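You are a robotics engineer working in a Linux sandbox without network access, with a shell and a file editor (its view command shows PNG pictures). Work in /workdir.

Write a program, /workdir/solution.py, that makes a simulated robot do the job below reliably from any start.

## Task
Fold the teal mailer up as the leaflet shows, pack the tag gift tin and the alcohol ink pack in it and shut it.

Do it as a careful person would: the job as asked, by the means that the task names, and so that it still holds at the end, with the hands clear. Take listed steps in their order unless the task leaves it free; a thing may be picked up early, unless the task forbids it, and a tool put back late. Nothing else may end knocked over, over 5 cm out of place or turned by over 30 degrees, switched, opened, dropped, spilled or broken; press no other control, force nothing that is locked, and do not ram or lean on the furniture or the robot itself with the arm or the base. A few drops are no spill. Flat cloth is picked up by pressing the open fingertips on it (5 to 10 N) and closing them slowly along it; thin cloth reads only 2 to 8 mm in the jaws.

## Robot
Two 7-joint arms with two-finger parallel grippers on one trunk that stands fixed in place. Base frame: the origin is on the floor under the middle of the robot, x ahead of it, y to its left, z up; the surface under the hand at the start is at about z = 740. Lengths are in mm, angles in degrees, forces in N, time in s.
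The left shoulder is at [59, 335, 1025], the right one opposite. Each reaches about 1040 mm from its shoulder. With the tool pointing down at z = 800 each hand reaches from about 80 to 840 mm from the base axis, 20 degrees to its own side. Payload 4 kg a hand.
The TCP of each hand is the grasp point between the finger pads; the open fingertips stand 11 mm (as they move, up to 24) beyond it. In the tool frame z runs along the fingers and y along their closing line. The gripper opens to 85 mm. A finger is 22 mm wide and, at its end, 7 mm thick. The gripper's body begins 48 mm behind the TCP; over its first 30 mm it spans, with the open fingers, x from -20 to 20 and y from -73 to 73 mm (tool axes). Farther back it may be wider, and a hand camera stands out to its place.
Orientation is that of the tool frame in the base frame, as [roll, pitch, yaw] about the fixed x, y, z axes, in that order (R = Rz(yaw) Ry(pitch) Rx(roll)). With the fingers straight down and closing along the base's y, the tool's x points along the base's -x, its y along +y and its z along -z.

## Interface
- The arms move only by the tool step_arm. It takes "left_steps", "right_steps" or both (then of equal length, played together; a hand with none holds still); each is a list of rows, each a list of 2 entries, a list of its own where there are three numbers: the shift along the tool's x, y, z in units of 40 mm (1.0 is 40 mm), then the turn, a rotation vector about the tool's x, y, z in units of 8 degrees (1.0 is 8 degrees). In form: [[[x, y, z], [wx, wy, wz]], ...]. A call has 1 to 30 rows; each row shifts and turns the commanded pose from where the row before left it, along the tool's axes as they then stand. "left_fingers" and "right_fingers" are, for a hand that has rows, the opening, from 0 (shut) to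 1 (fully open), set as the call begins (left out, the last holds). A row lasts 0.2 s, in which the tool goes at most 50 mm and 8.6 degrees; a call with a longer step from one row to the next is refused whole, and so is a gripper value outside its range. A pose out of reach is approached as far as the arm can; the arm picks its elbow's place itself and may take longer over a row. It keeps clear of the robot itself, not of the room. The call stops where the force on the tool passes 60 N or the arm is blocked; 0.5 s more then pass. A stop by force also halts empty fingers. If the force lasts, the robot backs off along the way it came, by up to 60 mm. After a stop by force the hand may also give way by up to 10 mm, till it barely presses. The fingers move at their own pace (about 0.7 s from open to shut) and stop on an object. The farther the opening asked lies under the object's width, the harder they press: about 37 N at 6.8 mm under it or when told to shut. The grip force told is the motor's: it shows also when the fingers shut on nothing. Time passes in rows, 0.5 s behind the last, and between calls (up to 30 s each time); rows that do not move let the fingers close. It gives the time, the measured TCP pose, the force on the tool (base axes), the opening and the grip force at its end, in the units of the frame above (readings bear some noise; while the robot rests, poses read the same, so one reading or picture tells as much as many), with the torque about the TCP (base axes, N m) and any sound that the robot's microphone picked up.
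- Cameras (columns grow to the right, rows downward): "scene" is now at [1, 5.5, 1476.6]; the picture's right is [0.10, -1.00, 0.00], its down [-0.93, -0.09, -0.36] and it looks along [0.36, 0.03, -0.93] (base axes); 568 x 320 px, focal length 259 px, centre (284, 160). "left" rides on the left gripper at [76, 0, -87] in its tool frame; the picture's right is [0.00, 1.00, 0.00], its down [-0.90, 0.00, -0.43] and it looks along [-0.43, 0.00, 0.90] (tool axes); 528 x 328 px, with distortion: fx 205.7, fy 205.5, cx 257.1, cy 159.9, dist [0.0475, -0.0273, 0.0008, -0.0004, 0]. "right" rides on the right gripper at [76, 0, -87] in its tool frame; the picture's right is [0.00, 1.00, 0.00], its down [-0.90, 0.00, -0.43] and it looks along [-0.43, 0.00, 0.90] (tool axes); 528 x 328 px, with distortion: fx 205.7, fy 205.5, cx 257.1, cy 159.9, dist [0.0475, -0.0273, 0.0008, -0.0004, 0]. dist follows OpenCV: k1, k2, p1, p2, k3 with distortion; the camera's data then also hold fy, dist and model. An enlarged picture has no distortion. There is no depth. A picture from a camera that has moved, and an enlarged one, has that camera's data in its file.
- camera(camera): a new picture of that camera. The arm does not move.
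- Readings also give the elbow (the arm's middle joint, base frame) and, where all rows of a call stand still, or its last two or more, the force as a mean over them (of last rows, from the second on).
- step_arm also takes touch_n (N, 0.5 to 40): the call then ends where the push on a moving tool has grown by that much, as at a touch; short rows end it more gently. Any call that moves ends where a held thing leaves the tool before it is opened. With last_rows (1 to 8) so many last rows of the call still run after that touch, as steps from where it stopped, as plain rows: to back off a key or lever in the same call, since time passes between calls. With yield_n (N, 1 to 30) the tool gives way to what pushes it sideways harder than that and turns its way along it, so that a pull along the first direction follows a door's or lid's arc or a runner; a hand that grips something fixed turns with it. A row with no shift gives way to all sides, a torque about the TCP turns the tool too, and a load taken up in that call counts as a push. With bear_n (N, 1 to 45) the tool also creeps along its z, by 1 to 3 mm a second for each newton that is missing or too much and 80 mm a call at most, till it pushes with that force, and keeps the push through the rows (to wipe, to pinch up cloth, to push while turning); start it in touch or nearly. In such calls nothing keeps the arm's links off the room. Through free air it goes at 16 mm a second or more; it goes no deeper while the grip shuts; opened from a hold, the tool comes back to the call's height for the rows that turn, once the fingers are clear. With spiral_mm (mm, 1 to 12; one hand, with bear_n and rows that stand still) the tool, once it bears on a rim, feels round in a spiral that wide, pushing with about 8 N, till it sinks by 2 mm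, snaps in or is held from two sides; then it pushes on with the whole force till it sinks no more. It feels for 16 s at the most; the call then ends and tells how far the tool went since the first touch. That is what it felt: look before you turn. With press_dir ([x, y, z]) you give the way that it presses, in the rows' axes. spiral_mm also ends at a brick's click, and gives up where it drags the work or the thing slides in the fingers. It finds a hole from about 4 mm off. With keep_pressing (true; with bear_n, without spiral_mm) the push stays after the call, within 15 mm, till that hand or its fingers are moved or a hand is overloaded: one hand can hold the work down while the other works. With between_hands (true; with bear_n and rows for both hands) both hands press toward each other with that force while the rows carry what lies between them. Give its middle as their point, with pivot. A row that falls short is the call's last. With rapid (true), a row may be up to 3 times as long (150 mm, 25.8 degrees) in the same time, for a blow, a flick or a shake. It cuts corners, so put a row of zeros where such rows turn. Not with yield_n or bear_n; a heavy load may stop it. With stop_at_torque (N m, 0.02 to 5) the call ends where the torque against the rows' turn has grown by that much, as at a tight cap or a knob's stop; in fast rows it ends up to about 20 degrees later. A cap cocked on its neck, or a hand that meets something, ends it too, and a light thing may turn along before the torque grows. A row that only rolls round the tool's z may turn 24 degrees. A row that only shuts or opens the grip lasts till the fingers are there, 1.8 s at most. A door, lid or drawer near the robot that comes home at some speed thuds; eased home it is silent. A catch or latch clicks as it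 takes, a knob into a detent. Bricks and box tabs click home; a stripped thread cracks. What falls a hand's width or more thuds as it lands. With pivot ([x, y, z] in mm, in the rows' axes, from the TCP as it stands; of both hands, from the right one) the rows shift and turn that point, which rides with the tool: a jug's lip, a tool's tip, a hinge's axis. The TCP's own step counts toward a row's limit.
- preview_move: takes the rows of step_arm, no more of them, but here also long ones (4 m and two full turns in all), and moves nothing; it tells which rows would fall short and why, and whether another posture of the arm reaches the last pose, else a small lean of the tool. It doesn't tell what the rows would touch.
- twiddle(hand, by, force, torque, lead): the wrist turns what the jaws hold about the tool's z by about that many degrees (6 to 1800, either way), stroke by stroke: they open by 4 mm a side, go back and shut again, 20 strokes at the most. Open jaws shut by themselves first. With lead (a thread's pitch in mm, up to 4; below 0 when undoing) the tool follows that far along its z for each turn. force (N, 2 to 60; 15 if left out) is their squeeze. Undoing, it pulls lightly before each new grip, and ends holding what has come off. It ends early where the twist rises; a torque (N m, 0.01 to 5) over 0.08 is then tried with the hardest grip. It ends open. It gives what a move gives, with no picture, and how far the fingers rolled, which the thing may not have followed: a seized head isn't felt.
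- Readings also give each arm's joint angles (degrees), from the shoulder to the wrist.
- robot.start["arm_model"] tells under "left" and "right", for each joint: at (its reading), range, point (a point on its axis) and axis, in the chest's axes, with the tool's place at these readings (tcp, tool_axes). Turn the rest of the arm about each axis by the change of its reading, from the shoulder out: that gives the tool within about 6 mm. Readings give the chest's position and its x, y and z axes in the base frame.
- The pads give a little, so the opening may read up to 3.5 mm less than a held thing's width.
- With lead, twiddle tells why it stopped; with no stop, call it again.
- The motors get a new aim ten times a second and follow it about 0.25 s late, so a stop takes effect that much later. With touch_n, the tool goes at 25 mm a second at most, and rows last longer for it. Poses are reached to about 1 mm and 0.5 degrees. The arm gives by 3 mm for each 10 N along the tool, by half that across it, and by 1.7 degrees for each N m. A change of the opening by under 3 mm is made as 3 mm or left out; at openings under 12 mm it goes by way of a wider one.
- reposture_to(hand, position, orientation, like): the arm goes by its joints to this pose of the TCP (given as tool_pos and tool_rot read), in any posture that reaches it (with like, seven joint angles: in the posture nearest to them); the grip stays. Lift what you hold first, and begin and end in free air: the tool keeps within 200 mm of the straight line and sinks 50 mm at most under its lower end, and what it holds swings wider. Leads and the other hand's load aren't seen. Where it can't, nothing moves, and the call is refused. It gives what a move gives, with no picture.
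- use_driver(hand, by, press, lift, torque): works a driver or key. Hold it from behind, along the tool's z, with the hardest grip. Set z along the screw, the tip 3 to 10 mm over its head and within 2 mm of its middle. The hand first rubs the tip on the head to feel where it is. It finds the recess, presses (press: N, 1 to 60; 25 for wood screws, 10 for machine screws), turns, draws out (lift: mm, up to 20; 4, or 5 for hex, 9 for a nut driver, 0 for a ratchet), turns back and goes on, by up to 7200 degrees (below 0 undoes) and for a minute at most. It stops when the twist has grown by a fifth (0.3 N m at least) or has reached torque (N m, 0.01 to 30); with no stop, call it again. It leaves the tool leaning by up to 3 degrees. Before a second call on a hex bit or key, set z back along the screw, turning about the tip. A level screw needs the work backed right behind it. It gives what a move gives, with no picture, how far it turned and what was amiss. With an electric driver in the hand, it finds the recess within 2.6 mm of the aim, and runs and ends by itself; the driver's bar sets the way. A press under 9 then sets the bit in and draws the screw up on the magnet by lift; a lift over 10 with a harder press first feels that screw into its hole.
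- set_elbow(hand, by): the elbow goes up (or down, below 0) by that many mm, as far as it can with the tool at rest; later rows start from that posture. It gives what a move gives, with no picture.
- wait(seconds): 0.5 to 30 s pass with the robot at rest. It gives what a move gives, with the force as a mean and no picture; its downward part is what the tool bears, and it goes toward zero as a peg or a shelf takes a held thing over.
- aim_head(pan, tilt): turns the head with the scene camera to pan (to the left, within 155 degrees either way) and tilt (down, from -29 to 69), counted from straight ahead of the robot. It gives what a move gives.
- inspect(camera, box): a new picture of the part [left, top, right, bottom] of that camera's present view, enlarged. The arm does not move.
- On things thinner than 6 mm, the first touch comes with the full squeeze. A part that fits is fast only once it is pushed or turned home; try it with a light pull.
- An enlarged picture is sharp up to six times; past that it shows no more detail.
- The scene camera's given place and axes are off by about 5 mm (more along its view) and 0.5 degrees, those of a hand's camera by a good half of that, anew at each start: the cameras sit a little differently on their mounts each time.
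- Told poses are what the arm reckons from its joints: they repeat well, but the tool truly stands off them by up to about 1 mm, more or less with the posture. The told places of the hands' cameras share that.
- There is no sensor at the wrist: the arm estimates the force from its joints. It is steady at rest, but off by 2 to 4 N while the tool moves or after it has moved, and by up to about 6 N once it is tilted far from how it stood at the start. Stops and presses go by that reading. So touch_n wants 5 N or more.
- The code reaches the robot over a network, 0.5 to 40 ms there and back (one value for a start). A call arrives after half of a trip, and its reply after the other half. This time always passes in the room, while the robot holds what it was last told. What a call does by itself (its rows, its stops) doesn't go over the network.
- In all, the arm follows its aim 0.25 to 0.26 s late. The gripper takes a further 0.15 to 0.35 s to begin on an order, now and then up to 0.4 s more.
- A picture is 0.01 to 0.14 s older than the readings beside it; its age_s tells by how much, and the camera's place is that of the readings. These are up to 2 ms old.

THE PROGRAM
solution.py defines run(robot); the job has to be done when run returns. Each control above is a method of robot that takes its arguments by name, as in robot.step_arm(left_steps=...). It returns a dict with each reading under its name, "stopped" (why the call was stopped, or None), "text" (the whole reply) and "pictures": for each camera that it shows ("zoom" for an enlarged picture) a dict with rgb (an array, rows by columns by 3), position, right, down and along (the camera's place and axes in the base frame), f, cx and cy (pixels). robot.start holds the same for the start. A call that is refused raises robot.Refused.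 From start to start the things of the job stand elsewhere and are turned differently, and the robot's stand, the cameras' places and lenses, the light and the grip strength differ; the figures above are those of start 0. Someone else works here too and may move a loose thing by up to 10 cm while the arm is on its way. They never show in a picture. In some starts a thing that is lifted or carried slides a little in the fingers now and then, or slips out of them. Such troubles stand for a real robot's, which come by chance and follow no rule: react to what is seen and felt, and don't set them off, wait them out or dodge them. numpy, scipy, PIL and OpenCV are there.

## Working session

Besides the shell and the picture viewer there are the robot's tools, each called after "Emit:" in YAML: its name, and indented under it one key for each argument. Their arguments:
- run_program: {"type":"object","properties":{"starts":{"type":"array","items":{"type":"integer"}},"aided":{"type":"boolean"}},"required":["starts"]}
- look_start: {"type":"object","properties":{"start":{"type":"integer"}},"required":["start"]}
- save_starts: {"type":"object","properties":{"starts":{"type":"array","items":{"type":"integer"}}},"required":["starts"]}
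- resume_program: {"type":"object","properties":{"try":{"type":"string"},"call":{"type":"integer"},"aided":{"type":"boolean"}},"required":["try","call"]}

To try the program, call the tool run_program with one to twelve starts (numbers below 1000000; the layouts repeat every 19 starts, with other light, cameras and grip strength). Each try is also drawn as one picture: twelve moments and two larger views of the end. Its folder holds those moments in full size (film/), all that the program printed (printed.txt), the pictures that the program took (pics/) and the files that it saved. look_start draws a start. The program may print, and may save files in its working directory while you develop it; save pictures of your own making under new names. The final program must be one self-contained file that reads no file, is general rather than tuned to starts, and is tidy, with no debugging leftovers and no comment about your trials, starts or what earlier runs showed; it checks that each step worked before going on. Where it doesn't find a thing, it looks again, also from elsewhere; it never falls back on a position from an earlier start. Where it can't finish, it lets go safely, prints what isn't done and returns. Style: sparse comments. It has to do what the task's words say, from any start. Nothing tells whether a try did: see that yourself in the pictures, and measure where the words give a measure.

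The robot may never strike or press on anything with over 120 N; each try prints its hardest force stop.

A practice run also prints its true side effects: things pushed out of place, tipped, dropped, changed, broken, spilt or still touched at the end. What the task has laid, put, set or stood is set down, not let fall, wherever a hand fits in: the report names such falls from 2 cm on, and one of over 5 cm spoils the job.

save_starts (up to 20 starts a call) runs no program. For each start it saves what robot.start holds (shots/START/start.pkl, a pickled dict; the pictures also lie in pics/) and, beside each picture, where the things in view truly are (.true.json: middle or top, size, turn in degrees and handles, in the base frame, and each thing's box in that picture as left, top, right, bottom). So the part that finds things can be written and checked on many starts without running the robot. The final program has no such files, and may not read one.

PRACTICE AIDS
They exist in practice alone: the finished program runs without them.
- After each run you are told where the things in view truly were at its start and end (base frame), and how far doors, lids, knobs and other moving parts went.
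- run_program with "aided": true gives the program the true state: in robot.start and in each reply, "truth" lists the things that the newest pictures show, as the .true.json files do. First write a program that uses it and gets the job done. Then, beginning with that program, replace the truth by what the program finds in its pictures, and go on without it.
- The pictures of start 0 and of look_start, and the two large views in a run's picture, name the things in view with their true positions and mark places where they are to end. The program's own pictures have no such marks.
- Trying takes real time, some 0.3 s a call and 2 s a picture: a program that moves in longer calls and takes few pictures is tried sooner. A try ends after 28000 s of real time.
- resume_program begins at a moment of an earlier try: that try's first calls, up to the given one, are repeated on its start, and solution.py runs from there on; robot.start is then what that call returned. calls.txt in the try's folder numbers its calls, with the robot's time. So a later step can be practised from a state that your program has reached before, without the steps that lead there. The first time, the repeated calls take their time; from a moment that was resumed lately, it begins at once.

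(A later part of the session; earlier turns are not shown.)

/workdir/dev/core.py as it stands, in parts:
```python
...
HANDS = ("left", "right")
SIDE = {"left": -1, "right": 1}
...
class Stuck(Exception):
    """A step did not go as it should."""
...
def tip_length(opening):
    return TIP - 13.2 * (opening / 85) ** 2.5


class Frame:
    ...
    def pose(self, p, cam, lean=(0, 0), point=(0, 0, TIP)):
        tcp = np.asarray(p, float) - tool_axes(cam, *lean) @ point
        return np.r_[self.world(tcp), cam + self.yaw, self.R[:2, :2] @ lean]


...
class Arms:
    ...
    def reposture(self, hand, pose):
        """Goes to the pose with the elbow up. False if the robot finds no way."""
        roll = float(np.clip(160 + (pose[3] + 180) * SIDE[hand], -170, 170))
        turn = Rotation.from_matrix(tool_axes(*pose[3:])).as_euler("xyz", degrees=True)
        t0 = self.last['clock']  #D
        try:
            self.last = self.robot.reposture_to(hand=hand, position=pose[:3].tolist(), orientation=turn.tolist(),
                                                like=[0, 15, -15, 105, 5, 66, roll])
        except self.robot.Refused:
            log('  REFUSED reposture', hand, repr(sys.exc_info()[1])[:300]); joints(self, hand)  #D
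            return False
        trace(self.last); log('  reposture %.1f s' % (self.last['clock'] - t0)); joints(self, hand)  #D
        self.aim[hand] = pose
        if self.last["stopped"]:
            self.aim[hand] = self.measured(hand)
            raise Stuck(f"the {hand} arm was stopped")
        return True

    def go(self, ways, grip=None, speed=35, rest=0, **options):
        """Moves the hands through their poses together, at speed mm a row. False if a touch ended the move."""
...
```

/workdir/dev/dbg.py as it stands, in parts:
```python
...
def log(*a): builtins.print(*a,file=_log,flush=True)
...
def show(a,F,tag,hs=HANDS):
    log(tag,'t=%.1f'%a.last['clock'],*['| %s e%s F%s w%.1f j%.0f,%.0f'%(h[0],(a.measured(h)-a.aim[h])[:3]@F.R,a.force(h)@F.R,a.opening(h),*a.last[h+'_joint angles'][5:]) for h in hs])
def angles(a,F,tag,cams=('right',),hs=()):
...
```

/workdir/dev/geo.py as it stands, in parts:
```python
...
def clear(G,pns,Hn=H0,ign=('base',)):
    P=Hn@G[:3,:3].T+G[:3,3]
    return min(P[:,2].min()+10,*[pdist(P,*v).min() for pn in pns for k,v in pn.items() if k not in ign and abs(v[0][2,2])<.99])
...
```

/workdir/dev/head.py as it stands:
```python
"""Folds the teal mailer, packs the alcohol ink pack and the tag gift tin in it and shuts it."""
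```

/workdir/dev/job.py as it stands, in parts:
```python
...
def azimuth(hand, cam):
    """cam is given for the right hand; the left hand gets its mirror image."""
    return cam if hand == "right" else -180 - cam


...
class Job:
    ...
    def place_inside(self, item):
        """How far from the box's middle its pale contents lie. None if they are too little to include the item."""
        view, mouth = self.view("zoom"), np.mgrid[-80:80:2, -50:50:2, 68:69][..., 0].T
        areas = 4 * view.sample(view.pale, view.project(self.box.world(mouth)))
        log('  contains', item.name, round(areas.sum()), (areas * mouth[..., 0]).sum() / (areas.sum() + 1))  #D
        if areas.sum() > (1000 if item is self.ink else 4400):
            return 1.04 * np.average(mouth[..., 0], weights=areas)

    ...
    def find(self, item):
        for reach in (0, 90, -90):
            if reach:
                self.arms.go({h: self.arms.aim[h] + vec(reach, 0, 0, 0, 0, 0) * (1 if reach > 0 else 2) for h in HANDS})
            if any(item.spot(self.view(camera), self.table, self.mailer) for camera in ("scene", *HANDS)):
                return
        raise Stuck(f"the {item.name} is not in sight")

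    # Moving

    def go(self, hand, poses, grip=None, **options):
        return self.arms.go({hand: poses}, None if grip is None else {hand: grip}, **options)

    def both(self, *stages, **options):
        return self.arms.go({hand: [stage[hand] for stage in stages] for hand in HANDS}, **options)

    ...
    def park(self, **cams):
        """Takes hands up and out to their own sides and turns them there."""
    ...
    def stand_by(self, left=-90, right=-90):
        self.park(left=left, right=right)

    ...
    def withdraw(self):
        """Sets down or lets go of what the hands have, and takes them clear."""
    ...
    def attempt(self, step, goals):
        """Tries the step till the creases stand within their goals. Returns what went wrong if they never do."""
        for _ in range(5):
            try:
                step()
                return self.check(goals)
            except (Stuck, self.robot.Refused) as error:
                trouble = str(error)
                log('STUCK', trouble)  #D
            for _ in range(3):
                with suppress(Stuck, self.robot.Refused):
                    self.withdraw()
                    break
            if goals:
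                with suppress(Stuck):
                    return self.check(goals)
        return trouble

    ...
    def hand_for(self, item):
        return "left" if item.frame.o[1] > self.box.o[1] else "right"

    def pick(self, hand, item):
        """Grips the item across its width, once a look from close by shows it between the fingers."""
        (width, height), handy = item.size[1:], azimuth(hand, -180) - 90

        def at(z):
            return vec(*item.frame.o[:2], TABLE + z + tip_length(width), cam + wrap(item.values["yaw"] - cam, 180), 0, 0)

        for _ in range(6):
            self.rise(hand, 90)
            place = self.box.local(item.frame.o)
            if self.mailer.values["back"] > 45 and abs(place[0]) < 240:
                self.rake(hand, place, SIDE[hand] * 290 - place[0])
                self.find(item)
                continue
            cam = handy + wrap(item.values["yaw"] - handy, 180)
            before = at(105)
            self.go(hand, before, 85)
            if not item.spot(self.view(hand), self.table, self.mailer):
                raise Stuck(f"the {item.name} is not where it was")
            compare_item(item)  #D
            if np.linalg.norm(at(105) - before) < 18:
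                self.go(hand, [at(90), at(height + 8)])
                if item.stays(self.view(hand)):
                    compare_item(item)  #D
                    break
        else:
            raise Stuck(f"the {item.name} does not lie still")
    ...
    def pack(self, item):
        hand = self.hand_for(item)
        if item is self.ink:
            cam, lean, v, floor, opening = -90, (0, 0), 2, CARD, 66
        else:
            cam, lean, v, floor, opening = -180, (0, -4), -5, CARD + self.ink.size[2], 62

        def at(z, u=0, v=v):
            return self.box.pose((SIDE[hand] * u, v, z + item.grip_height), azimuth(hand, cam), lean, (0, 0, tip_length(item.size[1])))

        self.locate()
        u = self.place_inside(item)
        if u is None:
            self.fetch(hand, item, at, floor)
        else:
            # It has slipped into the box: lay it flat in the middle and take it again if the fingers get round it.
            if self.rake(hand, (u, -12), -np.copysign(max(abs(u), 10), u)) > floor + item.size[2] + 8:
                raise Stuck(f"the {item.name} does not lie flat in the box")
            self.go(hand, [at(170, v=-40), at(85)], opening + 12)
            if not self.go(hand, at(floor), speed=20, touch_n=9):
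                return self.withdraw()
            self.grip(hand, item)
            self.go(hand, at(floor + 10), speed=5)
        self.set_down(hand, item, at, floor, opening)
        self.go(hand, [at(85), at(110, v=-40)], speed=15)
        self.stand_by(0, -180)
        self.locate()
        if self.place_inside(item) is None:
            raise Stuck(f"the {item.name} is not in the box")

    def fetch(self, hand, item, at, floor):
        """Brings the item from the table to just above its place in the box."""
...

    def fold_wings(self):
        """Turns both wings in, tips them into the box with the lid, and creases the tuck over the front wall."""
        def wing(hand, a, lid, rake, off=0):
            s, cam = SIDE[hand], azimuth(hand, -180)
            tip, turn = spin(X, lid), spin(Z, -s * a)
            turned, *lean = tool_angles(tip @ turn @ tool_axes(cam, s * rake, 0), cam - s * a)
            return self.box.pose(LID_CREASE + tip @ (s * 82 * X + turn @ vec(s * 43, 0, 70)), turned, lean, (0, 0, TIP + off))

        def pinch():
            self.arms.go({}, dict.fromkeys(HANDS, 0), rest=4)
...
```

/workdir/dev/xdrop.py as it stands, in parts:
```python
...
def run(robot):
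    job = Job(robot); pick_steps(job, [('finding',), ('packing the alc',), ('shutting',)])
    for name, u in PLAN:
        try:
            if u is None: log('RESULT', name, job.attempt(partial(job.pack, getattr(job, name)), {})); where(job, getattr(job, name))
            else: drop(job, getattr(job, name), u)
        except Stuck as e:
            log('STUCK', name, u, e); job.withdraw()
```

Emit:
resume_program:
  try: "085_start123"
  call: 343
  aided: true

```text
start 123: the program ran to its end; ended at 726 s after 110 calls; force stops 0; side effects: none; picture: runs/089_start123/film.png
truly, at the start (base frame, mm): teal mailer middle [510.0, 47.0, 741.0], turned -51.0 degrees; tag gift tin middle [492.0, 387.0, 748.0], turned 127.0 degrees; teal mailer inside top [513.0, 50.0, 743.0], turned -51.0 degrees; alcohol ink pack middle [495.0, -405.0, 754.0], turned -34.0 degrees; teal mailer left lid wing middle [581.0, 245.0, 741.0], turned to 0.0 degrees (shut 90.0, open 0.0); teal mailer left back ear middle [506.0, 193.0, 741.0], turned to 0.0 degrees (shut 90.0, open 0.0); teal mailer right front ear middle [514.0, -98.0, 741.0], turned to -0.0 degrees (shut 90.0, open 0.0); teal mailer left inner wall middle [381.0, 204.0, 741.0], turned to 0.0 degrees (shut 90.0, open 0.0); teal mailer left wall top middle [405.0, 176.0, 741.0], turned to 0.0 degrees (shut 90.0, open 0.0); teal mailer left outer wall middle [429.0, 146.0, 741.0], turned to -0.0 degrees (shut 90.0, open 0.0); teal mailer right wall top middle [615.0, -81.0, 741.0], turned to 0.0 degrees (shut 90.0, open 0.0); teal mailer right inner wall middle [639.0, -109.0, 741.0], turned to 0.0 degrees (shut 90.0, open 0.0); teal mailer right outer wall middle [591.0, -51.0, 741.0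], turned to -0.0 degrees (shut 90.0, open 0.0); teal mailer lid middle [649.0, 162.0, 741.0], turned to -0.0 degrees (shut 90.0, open 0.0); teal mailer front wall middle [440.0, -10.0, 741.0], turned to 0.0 degrees (shut 90.0, open 0.0); teal mailer back wall middle [580.0, 105.0, 741.0], turned to -0.0 degrees (shut 90.0, open 0.0)
truly, at the end (base frame, mm): teal mailer middle [507.0, 4.0, 741.0], turned -89.0 degrees; tag gift tin middle [500.0, 1.0, 779.0], turned 91.0 degrees; teal mailer left lid wing middle [564.0, 113.0, 865.0], turned to 0.0 degrees (shut 90.0, open 0.0); teal mailer right lid wing middle [568.0, -102.0, 865.0], turned to 1.0 degrees (shut 90.0, open 0.0); teal mailer left wall top middle [505.0, 94.0, 811.0], turned to 87.2 degrees (shut 90.0, open 0.0); teal mailer right wall top middle [509.0, -86.0, 811.0], turned to 87.5 degrees (shut 90.0, open 0.0); teal mailer left outer wall middle [505.0, 98.0, 776.0], turned to 89.6 degrees (shut 90.0, open 0.0); teal mailer left inner wall middle [505.0, 90.0, 777.0], turned to 92.2 degrees (shut 90.0, open 0.0); teal mailer right outer wall middle [509.0, -89.0, 776.0], turned to 89.6 degrees (shut 90.0, open 0.0); teal mailer tuck flap middle [568.0, 5.0, 951.0], turned to -0.6 degrees (shut 90.0, open 0.0); teal mailer right inner wall middle [509.0, -82.0, 777.0], turned to 91.9 degrees (shut 90.0, open 0.0); teal mailer lid middle [566.0, 5.0, 865.0], turned to -0.7 degrees (shut 90.0, open 0.0); teal mailer front wall middle [450.0, 3.0, 776.0], turned to 89.3 degrees (shut 90.0, open 0.0); teal mailer back wall middle [564.0, 5.0, 776.0], turned to 89.3 degrees (shut 90.0, open 0.0)
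truly, parts that move: teal mailer left lid wing turns from 90 (shut) to 0 (open) degrees: 0 at the start, 0 to 0 on the way, 0 at the end; teal mailer left back ear turns from 90 (shut) to 0 (open) degrees: 0 at the start, 0 to 0 on the way, 0 at the end; teal mailer right front ear turns from 90 (shut) to 0 (open) degrees: -0 at the start, -0 to -0 on the way, -0 at the end; teal mailer left inner wall turns from 90 (shut) to 0 (open) degrees: 0 at the start, 0 to 92.2 on the way, 92.2 at the end; teal mailer left wall top turns from 90 (shut) to 0 (open) degrees: 0 at the start, 0 to 87.6 on the way, 87.2 at the end; teal mailer left outer wall turns from 90 (shut) to 0 (open) degrees: -0 at the start, -0 to 89.6 on the way, 89.6 at the end; teal mailer right wall top turns from 90 (shut) to 0 (open) degrees: 0 at the start, 0 to 87.6 on the way, 87.5 at the end; teal mailer right inner wall turns from 90 (shut) to 0 (open) degrees: 0 at the start, 0 to 91.9 on the way, 91.9 at the end
```

```bash
cd /workdir && dev/lg - "DROP|WHERE|STUCK|RESULT|TEXT|rake|contains|elbow|ELBOW|grip"
```

```text
#### 089_start123
 set_elbow t=558.7 1.9 s [0.4 0.4 0.9 -0.1 0.1 -0.1]
 grip 54.5 15.3
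DROP alcohol ink pack 70
 WHERE alcohol ink pack (array([6.7, -11.9, 17.]), np.float64(87.95022454182708), 180)
 contains alcohol ink pack 2506 4.392666290674884
 TEXT t=596.0 stopped in row 15 (right hand): the force on the tool changed by as much as was asked; the commanded pose now lies on the row's line, as far along as the tool got
 rake touch [7.6 -10.4 57.] (np.float64(4.570195728816307), -12) -10.0
 rake end [0. -8.8 56.7] 30.47758550767685
 grip 54.5 15.6
 grip 54.5 15.9
 contains alcohol ink pack 2473 -2.709845884734032
RESULT ink None
 WHERE alcohol ink pack (array([0.3, -13.7, 17.]), np.float64(89.89648942248496), 180)
 grip 56.8 20.0
DROP tag gift tin 110
 WHERE tag gift tin (array([-152.4, -38.7, 8.]), np.float64(-0.1269670957769904), 0)
 contains tag gift tin 2479 -2.9013899894919755
 TEXT t=674.8 stopped in row 18 (left hand): the force on the tool changed by as much as was asked; the commanded pose now lies on the row's line, as far along as the tool got
 rake touch [-151.4 -29.4 42.8] [-156.3 -31.4 0.] -133.74645123168332
 rake end [-284.6 -26.9 43.] 16.777585507676804
 grip 56.8 19.8
 grip 56.8 19.3
 grip 56.8 19.4
 contains tag gift tin 6195 1.839582144692172
RESULT tin None
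 WHERE tag gift tin (array([4.8, -8.2, 39.]), np.float64(-0.17838569835430462), 0)
```

```bash
cd /workdir && python3 - <<'E'
import sys; sys.path.insert(0,'dev'); from ed import ed
ed('job','''        self.pick(hand, item)
        way_in =''','''        if hand != self.hand_for(item):
            raise Stuck(f"the {item.name} is not where it was")
        self.pick(hand, item)
        way_in =''')
E
dev/xd "[('ink',90),('ink',None),('tin',75),('tin',None)]"
```

```text
(no output)
```

Emit:
resume_program:
  try: "085_start123"
  call: 343
  aided: true

```text
start 123: the program ran to its end; ended at 967 s after 198 calls; force stops 0; side effects: tag gift tin was let fall 3 cm into its place; alcohol ink pack was let fall 4 cm into its place; picture: runs/090_start123/film.png
truly, at the start (base frame, mm): teal mailer middle [510.0, 47.0, 741.0], turned -51.0 degrees; tag gift tin middle [492.0, 387.0, 748.0], turned 127.0 degrees; teal mailer inside top [513.0, 50.0, 743.0], turned -51.0 degrees; alcohol ink pack middle [495.0, -405.0, 754.0], turned -34.0 degrees; teal mailer left lid wing middle [581.0, 245.0, 741.0], turned to 0.0 degrees (shut 90.0, open 0.0); teal mailer left back ear middle [506.0, 193.0, 741.0], turned to 0.0 degrees (shut 90.0, open 0.0); teal mailer right front ear middle [514.0, -98.0, 741.0], turned to -0.0 degrees (shut 90.0, open 0.0); teal mailer left inner wall middle [381.0, 204.0, 741.0], turned to 0.0 degrees (shut 90.0, open 0.0); teal mailer left wall top middle [405.0, 176.0, 741.0], turned to 0.0 degrees (shut 90.0, open 0.0); teal mailer left outer wall middle [429.0, 146.0, 741.0], turned to -0.0 degrees (shut 90.0, open 0.0); teal mailer right wall top middle [615.0, -81.0, 741.0], turned to 0.0 degrees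 (shut 90.0, open 0.0); teal mailer right inner wall middle [639.0, -109.0, 741.0], turned to 0.0 degrees (shut 90.0, open 0.0); teal mailer right outer wall middle [591.0, -51.0, 741.0], turned to -0.0 degrees (shut 90.0, open 0.0); teal mailer lid middle [649.0, 162.0, 741.0], turned to -0.0 degrees (shut 90.0, open 0.0); teal mailer front wall middle [440.0, -10.0, 741.0], turned to 0.0 degrees (shut 90.0, open 0.0); teal mailer back wall middle [580.0, 105.0, 741.0], turned to -0.0 degrees (shut 90.0, open 0.0)
truly, at the end (base frame, mm): teal mailer middle [503.0, -7.0, 741.0], turned -88.0 degrees; tag gift tin middle [481.0, 62.0, 798.0], turned 92.0 degrees; teal mailer inside top [507.0, -7.0, 743.0], turned -88.0 degrees; alcohol ink pack middle [487.0, -42.0, 757.0], turned 0.0 degrees; teal mailer right lid wing middle [567.0, -113.0, 865.0], turned to 0.9 degrees (shut 90.0, open 0.0); teal mailer left lid wing middle [559.0, 102.0, 865.0], turned to 0.0 degrees (shut 90.0, open 0.0); teal mailer right wall top middle [506.0, -97.0, 811.0], turned to 83.1 degrees (shut 90.0, open 0.0); teal mailer left wall top middle [500.0, 83.0, 811.0], turned to 83.5 degrees (shut 90.0, open 0.0); teal mailer right outer wall middle [506.0, -101.0, 776.0], turned to 89.6 degrees (shut 90.0, open 0.0); teal mailer right inner wall middle [506.0, -94.0, 777.0], turned to 96.3 degrees (shut 90.0, open 0.0); teal mailer tuck flap middle [567.0, -5.0, 951.0], turned to -0.6 degrees (shut 90.0, open 0.0); teal mailer left outer wall middle [500.0, 86.0, 776.0], turned to 89.6 degrees (shut 90.0, open 0.0); teal mailer left inner wall middle [500.0, 79.0, 777.0], turned to 95.8 degrees (shut 90.0, open 0.0); teal mailer right back ear middle [538.0, -96.0, 775.0], turned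 to 89.5 degrees (shut 90.0, open 0.0); teal mailer lid middle [563.0, -5.0, 865.0], turned to -1.1 degrees (shut 90.0, open 0.0); teal mailer front wall middle [446.0, -9.0, 776.0], turned to 88.8 degrees (shut 90.0, open 0.0)
truly, parts that move: teal mailer left lid wing turns from 90 (shut) to 0 (open) degrees: 0 at the start, 0 to 0 on the way, 0 at the end; teal mailer left back ear turns from 90 (shut) to 0 (open) degrees: 0 at the start, 0 to 89.5 on the way, 89.5 at the end; teal mailer right front ear turns from 90 (shut) to 0 (open) degrees: -0 at the start, -0 to -0 on the way, -0 at the end; teal mailer left inner wall turns from 90 (shut) to 0 (open) degrees: 0 at the start, 0 to 95.8 on the way, 95.8 at the end; teal mailer left wall top turns from 90 (shut) to 0 (open) degrees: 0 at the start, 0 to 87.6 on the way, 83.5 at the end; teal mailer left outer wall turns from 90 (shut) to 0 (open) degrees: -0 at the start, -0 to 89.6 on the way, 89.6 at the end; teal mailer right wall top turns from 90 (shut) to 0 (open) degrees: 0 at the start, 0 to 87.6 on the way, 83.1 at the end; teal mailer right inner wall turns from 90 (shut) to 0 (open) degrees: 0 at the start, 0 to 96.3 on the way, 96.3 at the end
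```

```bash
cd /workdir && dev/lg - "DROP|WHERE|STUCK|RESULT|TEXT|rake|contains|elbow|ELBOW|grip" | sed 's/np.float64//g; s/\(\.[0-9]\)[0-9]*/\1/g' | cut -c1-110
```

```text
#### 090_start123
 set_elbow t=558.9 1.9 s [0.9 0.8 0.7 -0.1 0. -0.1]
 grip 54.5 15.4
DROP alcohol ink pack 90
 WHERE alcohol ink pack (array([88.6, -19.4, 86.]), (89.9), 4)
 contains alcohol ink pack 1721 69.4
 TEXT t=593.5 stopped in row 2 (right hand): the force on the tool changed by as much as was asked; the comman
 rake touch [76.1 -10. 122.5] ((72.3), -12) -72.3
 rake end [13.7 -10.1 83.] 56.7
STUCK the alcohol ink pack does not lie flat in the box
 contains alcohol ink pack 1729 55.5
 TEXT t=627.0 stopped in row 10 (right hand): the force on the tool changed by as much as was asked; the comma
 rake touch [61.7 -12.2 84.] ((57.7), -12) -57.7
 rake end [7.6 -12.3 71.1] 44.8
STUCK the alcohol ink pack does not lie flat in the box
 contains alcohol ink pack 2265 14.4
 TEXT t=661.1 stopped in row 15 (right hand): the force on the tool changed by as much as was asked; the comma
 rake touch [19.9 -12.9 56.9] ((15.0), -12) -15.0
 rake end [7.2 -11.3 56.8] 30.5
 TEXT t=682.6 stopped in row 5 (right hand): the force on the tool changed by as much as was asked; the comman
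RESULT ink None
 WHERE alcohol ink pack (array([15.7, -17.1, 17.]), (89.2), 180)
 grip 56.8 20.0
DROP tag gift tin 75
 WHERE tag gift tin (array([-66.3, -19.6, 57.]), (0.0), 60)
 contains tag gift tin 4616 -23.7
 TEXT t=732.5 stopped in row 16 (left hand): the force on the tool changed by as much as was asked; the comman
 rake touch [-28.1 -11.4 55.7] ((-24.6), -12) 24.6
 rake end [-10.1 -11.1 32.5] 6.2
 grip 48.8 0.1
STUCK the tag gift tin is not held
 contains tag gift tin 4653 -16.5
 TEXT t=783.5 stopped in row 17 (left hand): the force on the tool changed by as much as was asked; the comman
 rake touch [-20.9 -13.2 45.2] ((-17.2), -12) 17.2
 rake end [-8.5 -13.3 30.5] 4.2
 grip 49.5 0.0
STUCK the tag gift tin is not held
 contains tag gift tin 4721 -16.1
 rake touch [-21.1 -12. 32.2] ((-16.7), -12) 16.7
 rake end [-8.1 -11.3 28.6] 2.3
 grip 49.5 1.1
STUCK the tag gift tin is not held
 contains tag gift tin 4434 -14.0
 rake touch [-18.9 -12. 32.2] ((-14.5), -12) 14.5
 rake end [-4.5 -10.7 28.5] 2.2
 grip 49.5 0.6
STUCK the tag gift tin is not held
 contains tag gift tin 4435 -14.9
 TEXT t=934.9 stopped in row 18 (left hand): the force on the tool changed by as much as was asked; the comman
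 rake touch [-18. -11.7 30.1] ((-15.5), -12) 15.5
 rake end [-5.9 -10.6 28.7] 2.4
 grip 49.2 0.1
STUCK the tag gift tin is not held
RESULT tin the tag gift tin is not held
 WHERE tag gift tin (array([-62.9, -21.2, 58.]), (0.8), 63)
```

```bash
cd /workdir && python3 - <<'E'
import sys; sys.path.insert(0,'dev'); from ed import ed
ed('job','''                return
        raise Stuck(f"the {item.name} is not in sight")
''','''                return True
        return False
''','''            self.find(item)
            corners =''','''            if not self.find(item):
                raise Stuck(f"the {item.name} is not in sight")
            corners =''','''        if u is None:
            self.fetch(hand, item, at, floor)
        else:
''','''        if u is None and self.find(item):
            self.fetch(hand, item, at, floor)
        elif self.clear_rim(hand, item) or u is None:
            raise Stuck(f"the {item.name} is neither on the table nor in the box")
        else:
''','''            self.go(hand, [at(170, v=-40), at(85)], opening + 12)
            if not self.go(hand, at(floor), speed=20, touch_n=9):
''','''            u = SIDE[hand] * np.clip(self.place_inside(item) or 0, -10, 10)
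            self.go(hand, [at(170, v=-40), at(85, u)], opening + 12)
            if not self.go(hand, at(floor, u), speed=20, touch_n=9):
''','''        try:
            self.find(item)
        except Stuck:
            # A thing that has slipped may lie on the rim or lean on it: brush it off.
            self.go(hand, [self.box.pose((SIDE[hand] * u, -22, z), -90) for u, z in ((45, 190), (45, 80), (190, 80))], speed=15)
            raise
''','','''    def fold_wings(self):
''','''    def clear_rim(self, hand, item):
        """Lays the item on the table if it has slipped and leans on the side wall. Tells whether it did."""
        def at(u, z):
            return self.box.pose((SIDE[hand] * u, -24, z), azimuth(hand, -180), point=(0, 0, tip_length(item.size[1])))

        self.stand_by(0, -180)
        self.go(hand, [at(88, 190), at(88, 130)], 85)
        if self.go(hand, at(88, 76), speed=20, touch_n=8):
            self.go(hand, [], item.size[1] - 8, rest=5)
        caught = self.arms.last[hand + "_grip_force"] > 8
        if caught:
            self.arms.holding = hand
            self.go(hand, [at(88, 165), at(270, 165), at(280, 100)], speed=25)
        self.withdraw()
        return caught

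    def fold_wings(self):
''','''        for _ in range(5):
            try:
                step()''','''        for _ in range(6):
            try:
                step()''')
s=open('dev/xdrop.py').read()
s=s.replace('''            if u is None: log''','''            if name == 'finish':
                A = lambda tag: (SEEN.clear(), angles(job.arms, job.box, tag, ['scene', 'left', 'right']))
                A('before')
                for st, g in ((job.fold_wings, {"lid": (55, 98), "tuck": (8, 105), "left wing": (45, 135), "right wing": (45, 135)}), (job.shut, {"tuck": (75, 105), "lid": (82, 98)})):
                    log('RESULT', job.attempt(st, g)); A('step')
                for k in range(u):
                    for _ in range(4): job.arms.last = robot.wait(seconds=30)
                    A('wait')
                at = lambda z: {h: job.box.pose((SIDE[h] * 93, -5, z), azimuth(h, -360), (SIDE[h] * 3, 0)) for h in HANDS}
                job.park(left=180, right=-360); job.both(at(150), at(82)); job.both(at(71.6 - 7), speed=4, rest=4); show(job.arms, job.box, 'pressed'); job.both(at(90), at(150)); job.stand_by(); A('pressed')
                job.arms.last = robot.wait(seconds=20); A('20 s')
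            elif u is None: log''')
open('dev/xdrop.py','w').write(s)
E
dev/xd "[('ink',None),('tin',75),('tin',None),('finish',4)]"
```

```text
(no output)
```

Emit:
resume_program:
  try: "085_start123"
  call: 343
  aided: true

```text
start 123: the program ran to its end; ended at 1340 s after 207 calls; force stops 0; side effects: none; picture: runs/091_start123/film.png
truly, at the start (base frame, mm): teal mailer middle [510.0, 47.0, 741.0], turned -51.0 degrees; tag gift tin middle [492.0, 387.0, 748.0], turned 127.0 degrees; teal mailer inside top [513.0, 50.0, 743.0], turned -51.0 degrees; alcohol ink pack middle [495.0, -405.0, 754.0], turned -34.0 degrees; teal mailer left lid wing middle [581.0, 245.0, 741.0], turned to 0.0 degrees (shut 90.0, open 0.0); teal mailer left back ear middle [506.0, 193.0, 741.0], turned to 0.0 degrees (shut 90.0, open 0.0); teal mailer right front ear middle [514.0, -98.0, 741.0], turned to -0.0 degrees (shut 90.0, open 0.0); teal mailer left inner wall middle [381.0, 204.0, 741.0], turned to 0.0 degrees (shut 90.0, open 0.0); teal mailer left wall top middle [405.0, 176.0, 741.0], turned to 0.0 degrees (shut 90.0, open 0.0); teal mailer left outer wall middle [429.0, 146.0, 741.0], turned to -0.0 degrees (shut 90.0, open 0.0); teal mailer right wall top middle [615.0, -81.0, 741.0], turned to 0.0 degrees (shut 90.0, open 0.0); teal mailer right inner wall middle [639.0, -109.0, 741.0], turned to 0.0 degrees (shut 90.0, open 0.0); teal mailer right outer wall middle [591.0, -51.0, 741.0], turned to -0.0 degrees (shut 90.0, open 0.0); teal mailer lid middle [649.0, 162.0, 741.0], turned to -0.0 degrees (shut 90.0, open 0.0); teal mailer front wall middle [440.0, -10.0, 741.0], turned to 0.0 degrees (shut 90.0, open 0.0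); teal mailer back wall middle [580.0, 105.0, 741.0], turned to -0.0 degrees (shut 90.0, open 0.0)
truly, at the end (base frame, mm): teal mailer middle [510.0, 8.0, 741.0], turned -89.0 degrees; teal mailer left wall top middle [508.0, 98.0, 811.0], turned to 84.6 degrees (shut 90.0, open 0.0); teal mailer right wall top middle [512.0, -82.0, 811.0], turned to 86.0 degrees (shut 90.0, open 0.0); teal mailer left front ear middle [477.0, 98.0, 775.0], turned to 89.5 degrees (shut 90.0, open 0.0); teal mailer left outer wall middle [508.0, 102.0, 776.0], turned to 89.7 degrees (shut 90.0, open 0.0); teal mailer left lid wing middle [511.0, 91.0, 783.0], turned to 88.1 degrees (shut 90.0, open 0.0); teal mailer left inner wall middle [508.0, 95.0, 777.0], turned to 95.7 degrees (shut 90.0, open 0.0); teal mailer right outer wall middle [512.0, -85.0, 776.0], turned to 89.7 degrees (shut 90.0, open 0.0); teal mailer right lid wing middle [514.0, -75.0, 783.0], turned to 88.1 degrees (shut 90.0, open 0.0); teal mailer right inner wall middle [512.0, -79.0, 777.0], turned to 94.4 degrees (shut 90.0, open 0.0); teal mailer lid middle [511.0, 8.0, 809.0], turned to 91.5 degrees (shut 90.0, open 0.0); teal mailer front wall middle [453.0, 7.0, 776.0], turned to 89.6 degrees (shut 90.0, open 0.0); teal mailer tuck flap middle [457.0, 7.0, 776.0], turned to 88.1 degrees (shut 90.0, open 0.0); teal mailer back wall middle [566.0, 9.0, 776.0], turned to 90.5 degrees (shut 90.0, open 0.0)
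truly, parts that move: teal mailer left lid wing turns from 90 (shut) to 0 (open) degrees: 0 at the start, -0.8 to 94.7 on the way, 88.1 at the end; teal mailer left back ear turns from 90 (shut) to 0 (open) degrees: 0 at the start, 0 to 0 on the way, 0 at the end; teal mailer right front ear turns from 90 (shut) to 0 (open) degrees: -0 at the start, -0 to -0 on the way, -0 at the end; teal mailer left inner wall turns from 90 (shut) to 0 (open) degrees: 0 at the start, 0 to 95.7 on the way, 95.7 at the end; teal mailer left wall top turns from 90 (shut) to 0 (open) degrees: 0 at the start, 0 to 87.6 on the way, 84.6 at the end; teal mailer left outer wall turns from 90 (shut) to 0 (open) degrees: -0 at the start, -0 to 90.4 on the way, 89.7 at the end; teal mailer right wall top turns from 90 (shut) to 0 (open) degrees: 0 at the start, 0 to 87.6 on the way, 86 at the end; teal mailer right inner wall turns from 90 (shut) to 0 (open) degrees: 0 at the start, 0 to 94.4 on the way, 94.4 at the end
```

```bash
cd /workdir && dev/lg - "DROP|WHERE|STUCK|RESULT|TEXT|rake|contains|elbow|ELBOW|>> (before|step|wait|pressed|20)|^pressed" | sed 's/np.float64//g; s/\(\.[0-9]\)[0-9]*/\1/g' | cut -c1-170
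```

```text
#### 091_start123
 contains alcohol ink pack 0 0.0
 set_elbow t=559.2 1.9 s [0.7 0.5 0.8 -0.3 -0. -0.2]
 contains alcohol ink pack 2681 -4.9
RESULT ink None
 WHERE alcohol ink pack (array([-0.1, 2.4, 17.]), (89.9), 0)
DROP tag gift tin 75
 WHERE tag gift tin (array([-49.5, -20.7, 64.]), (-0.0), 26)
 contains tag gift tin 5867 -31.9
STUCK the tag gift tin is neither on the table nor in the box
 contains tag gift tin 2584 -4.3
 TEXT t=661.1 stopped in row 18 (left hand): the force on the tool changed by as much as was asked; the commanded pose now lies on the row's line, as far along as the too
 rake touch [-231.8 -14.1 42.8] [-235.8 -15.4 0.] -54.1
 rake end [-283.3 -12.7 42.7] 16.4
 contains tag gift tin 6349 1.8
RESULT tin None
 WHERE tag gift tin (array([4.7, -7.7, 39.]), (-0.0), 0)
 >> before t=705.5 BW=89 FW=89 LIW=92 LOW=90 LWT=88 RIW=92 ROW=90 RWT=88 M[1.8 -0.6 1.] y-89 t0
RESULT None
 >> step t=756.8 BW=91 FW=91 LIW=95 LLW=88 LOW=90 LWT=86 LID=74 RIW=94 RLW=88 ROW=90 RWT=87 TF=26
RESULT None
 >> step t=802.6 BW=90 FW=90 LFE=90 LIW=96 LLW=88 LOW=90 LWT=84 LID=92 RIW=94 RLW=89 ROW=90 RWT=86 TF=88 M[2.4 -0.4 1.] y-89 t0
 >> wait t=925.9 BW=90 FW=90 LFE=90 LIW=96 LLW=88 LOW=90 LWT=84 LID=92 RIW=94 RLW=89 ROW=90 RWT=86 TF=88 M[2.4 -0.4 1.] y-89 t0
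 >> wait t=1048.1 BW=90 FW=90 LFE=90 LIW=96 LLW=88 LOW=90 LWT=84 LID=92 RIW=94 RLW=89 ROW=90 RWT=86 TF=88 M[2.4 -0.4 1.] y-89 t0
 >> wait t=1170.3 BW=90 FW=90 LFE=90 LIW=96 LLW=88 LOW=90 LWT=84 LID=92 RIW=94 RLW=89 ROW=90 RWT=86 TF=88 M[2.4 -0.4 1.] y-89 t0
 >> wait t=1292.6 BW=90 FW=90 LFE=90 LIW=96 LLW=88 LOW=90 LWT=84 LID=92 RIW=94 RLW=89 ROW=90 RWT=86 TF=88 M[2.4 -0.4 1.] y-89 t0
pressed t=1306.7 | l e[-1.2 -0.9 6.6] F[-2.2 -1.6 19.4] w0.0 j48,-102 | r e[-0.7 0.2 7.1] F[0.5 -3.7 14.1] w0.0 j49,-103
 >> pressed t=1319.3 BW=90 FW=90 LFE=90 LIW=96 LLW=88 LOW=90 LWT=85 LID=92 RIW=94 RLW=88 ROW=90 RWT=86 TF=88 M[2.4 -0.4 1.] y-89 t0
 >> 20 s t=1340.0 BW=90 FW=90 LFE=90 LIW=96 LLW=88 LOW=90 LWT=85 LID=92 RIW=94 RLW=88 ROW=90 RWT=86 TF=88 M[2.4 -0.4 1.] y-89 t0
```

```bash
cd /workdir; cat dev/mk; ls dev | head -80; wc -l dev/head.py dev/core.py dev/see.py dev/job.py dev/dbg.py solution.py
```

```text
#!/usr/bin/env python3
"""mk [last]  |  mk RUN first [last]  |  mk final"""
import sys,glob,pickle,zlib,base64,re
a=sys.argv[1:]; R=lambda n:open('/workdir/dev/%s.py'%n).read()
if a==['final']:
    s=R('head')+R('core')+R('see')+R('job'); s=''.join(l for l in s.splitlines(True) if not l.rstrip().endswith('#D'))
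else:
    state,first,last='','finding','shutting'
    if a and a[0][0].isdigit():
        d=sorted(glob.glob('/workdir/runs/%s*'%a[0]))[0]; first=a[1]; last=a[2] if len(a)>2 else last
        st=pickle.load(open([f for f in glob.glob(d+'/s_*.pkl') if first.replace(' ','_') in f.split('/')[-1]][0],'rb')); st['over'].pop('rgb')
        state=base64.b64encode(zlib.compress(pickle.dumps(st))).decode()
        c=[l.split() for l in open(d+'/calls.txt') if l[0].isdigit()]
        print(d.split('/')[-1],'t',st['t'],'call',[x for x in c if abs(float(x[1])-st['t'])<0.07 and x[3] not in('camera','inspect')][-1:])
    elif a: last=a[0]
    s=R('core')+R('see')+R('dbg')+R('job')+'\nSTATE,FIRST,LAST=%r,%r,%r\n'%(state,first,last)
open('/workdir/solution.py','w').write(s); compile(s,'solution.py','exec')
core.py
core_old.py
dbg.py
dbg_old.py
e1.py
e2.py
e3.py
e4.py
e5.py
e6.py
ed.py
exp.py
final_083.py
g
g2.py
geo.py
head.py
job.py
job_old.py
kin.py
lg
lib.py
mk
pp.py
r.py
see.py
sh.py
spot.pkl
t_extra.py
t_spot.py
v.py
vis.py
vv.py
xd
xdrop.py
     1 dev/head.py
   199 dev/core.py
   255 dev/see.py
   821 dev/job.py
    91 dev/dbg.py
  1412 solution.py
  2779 total
```

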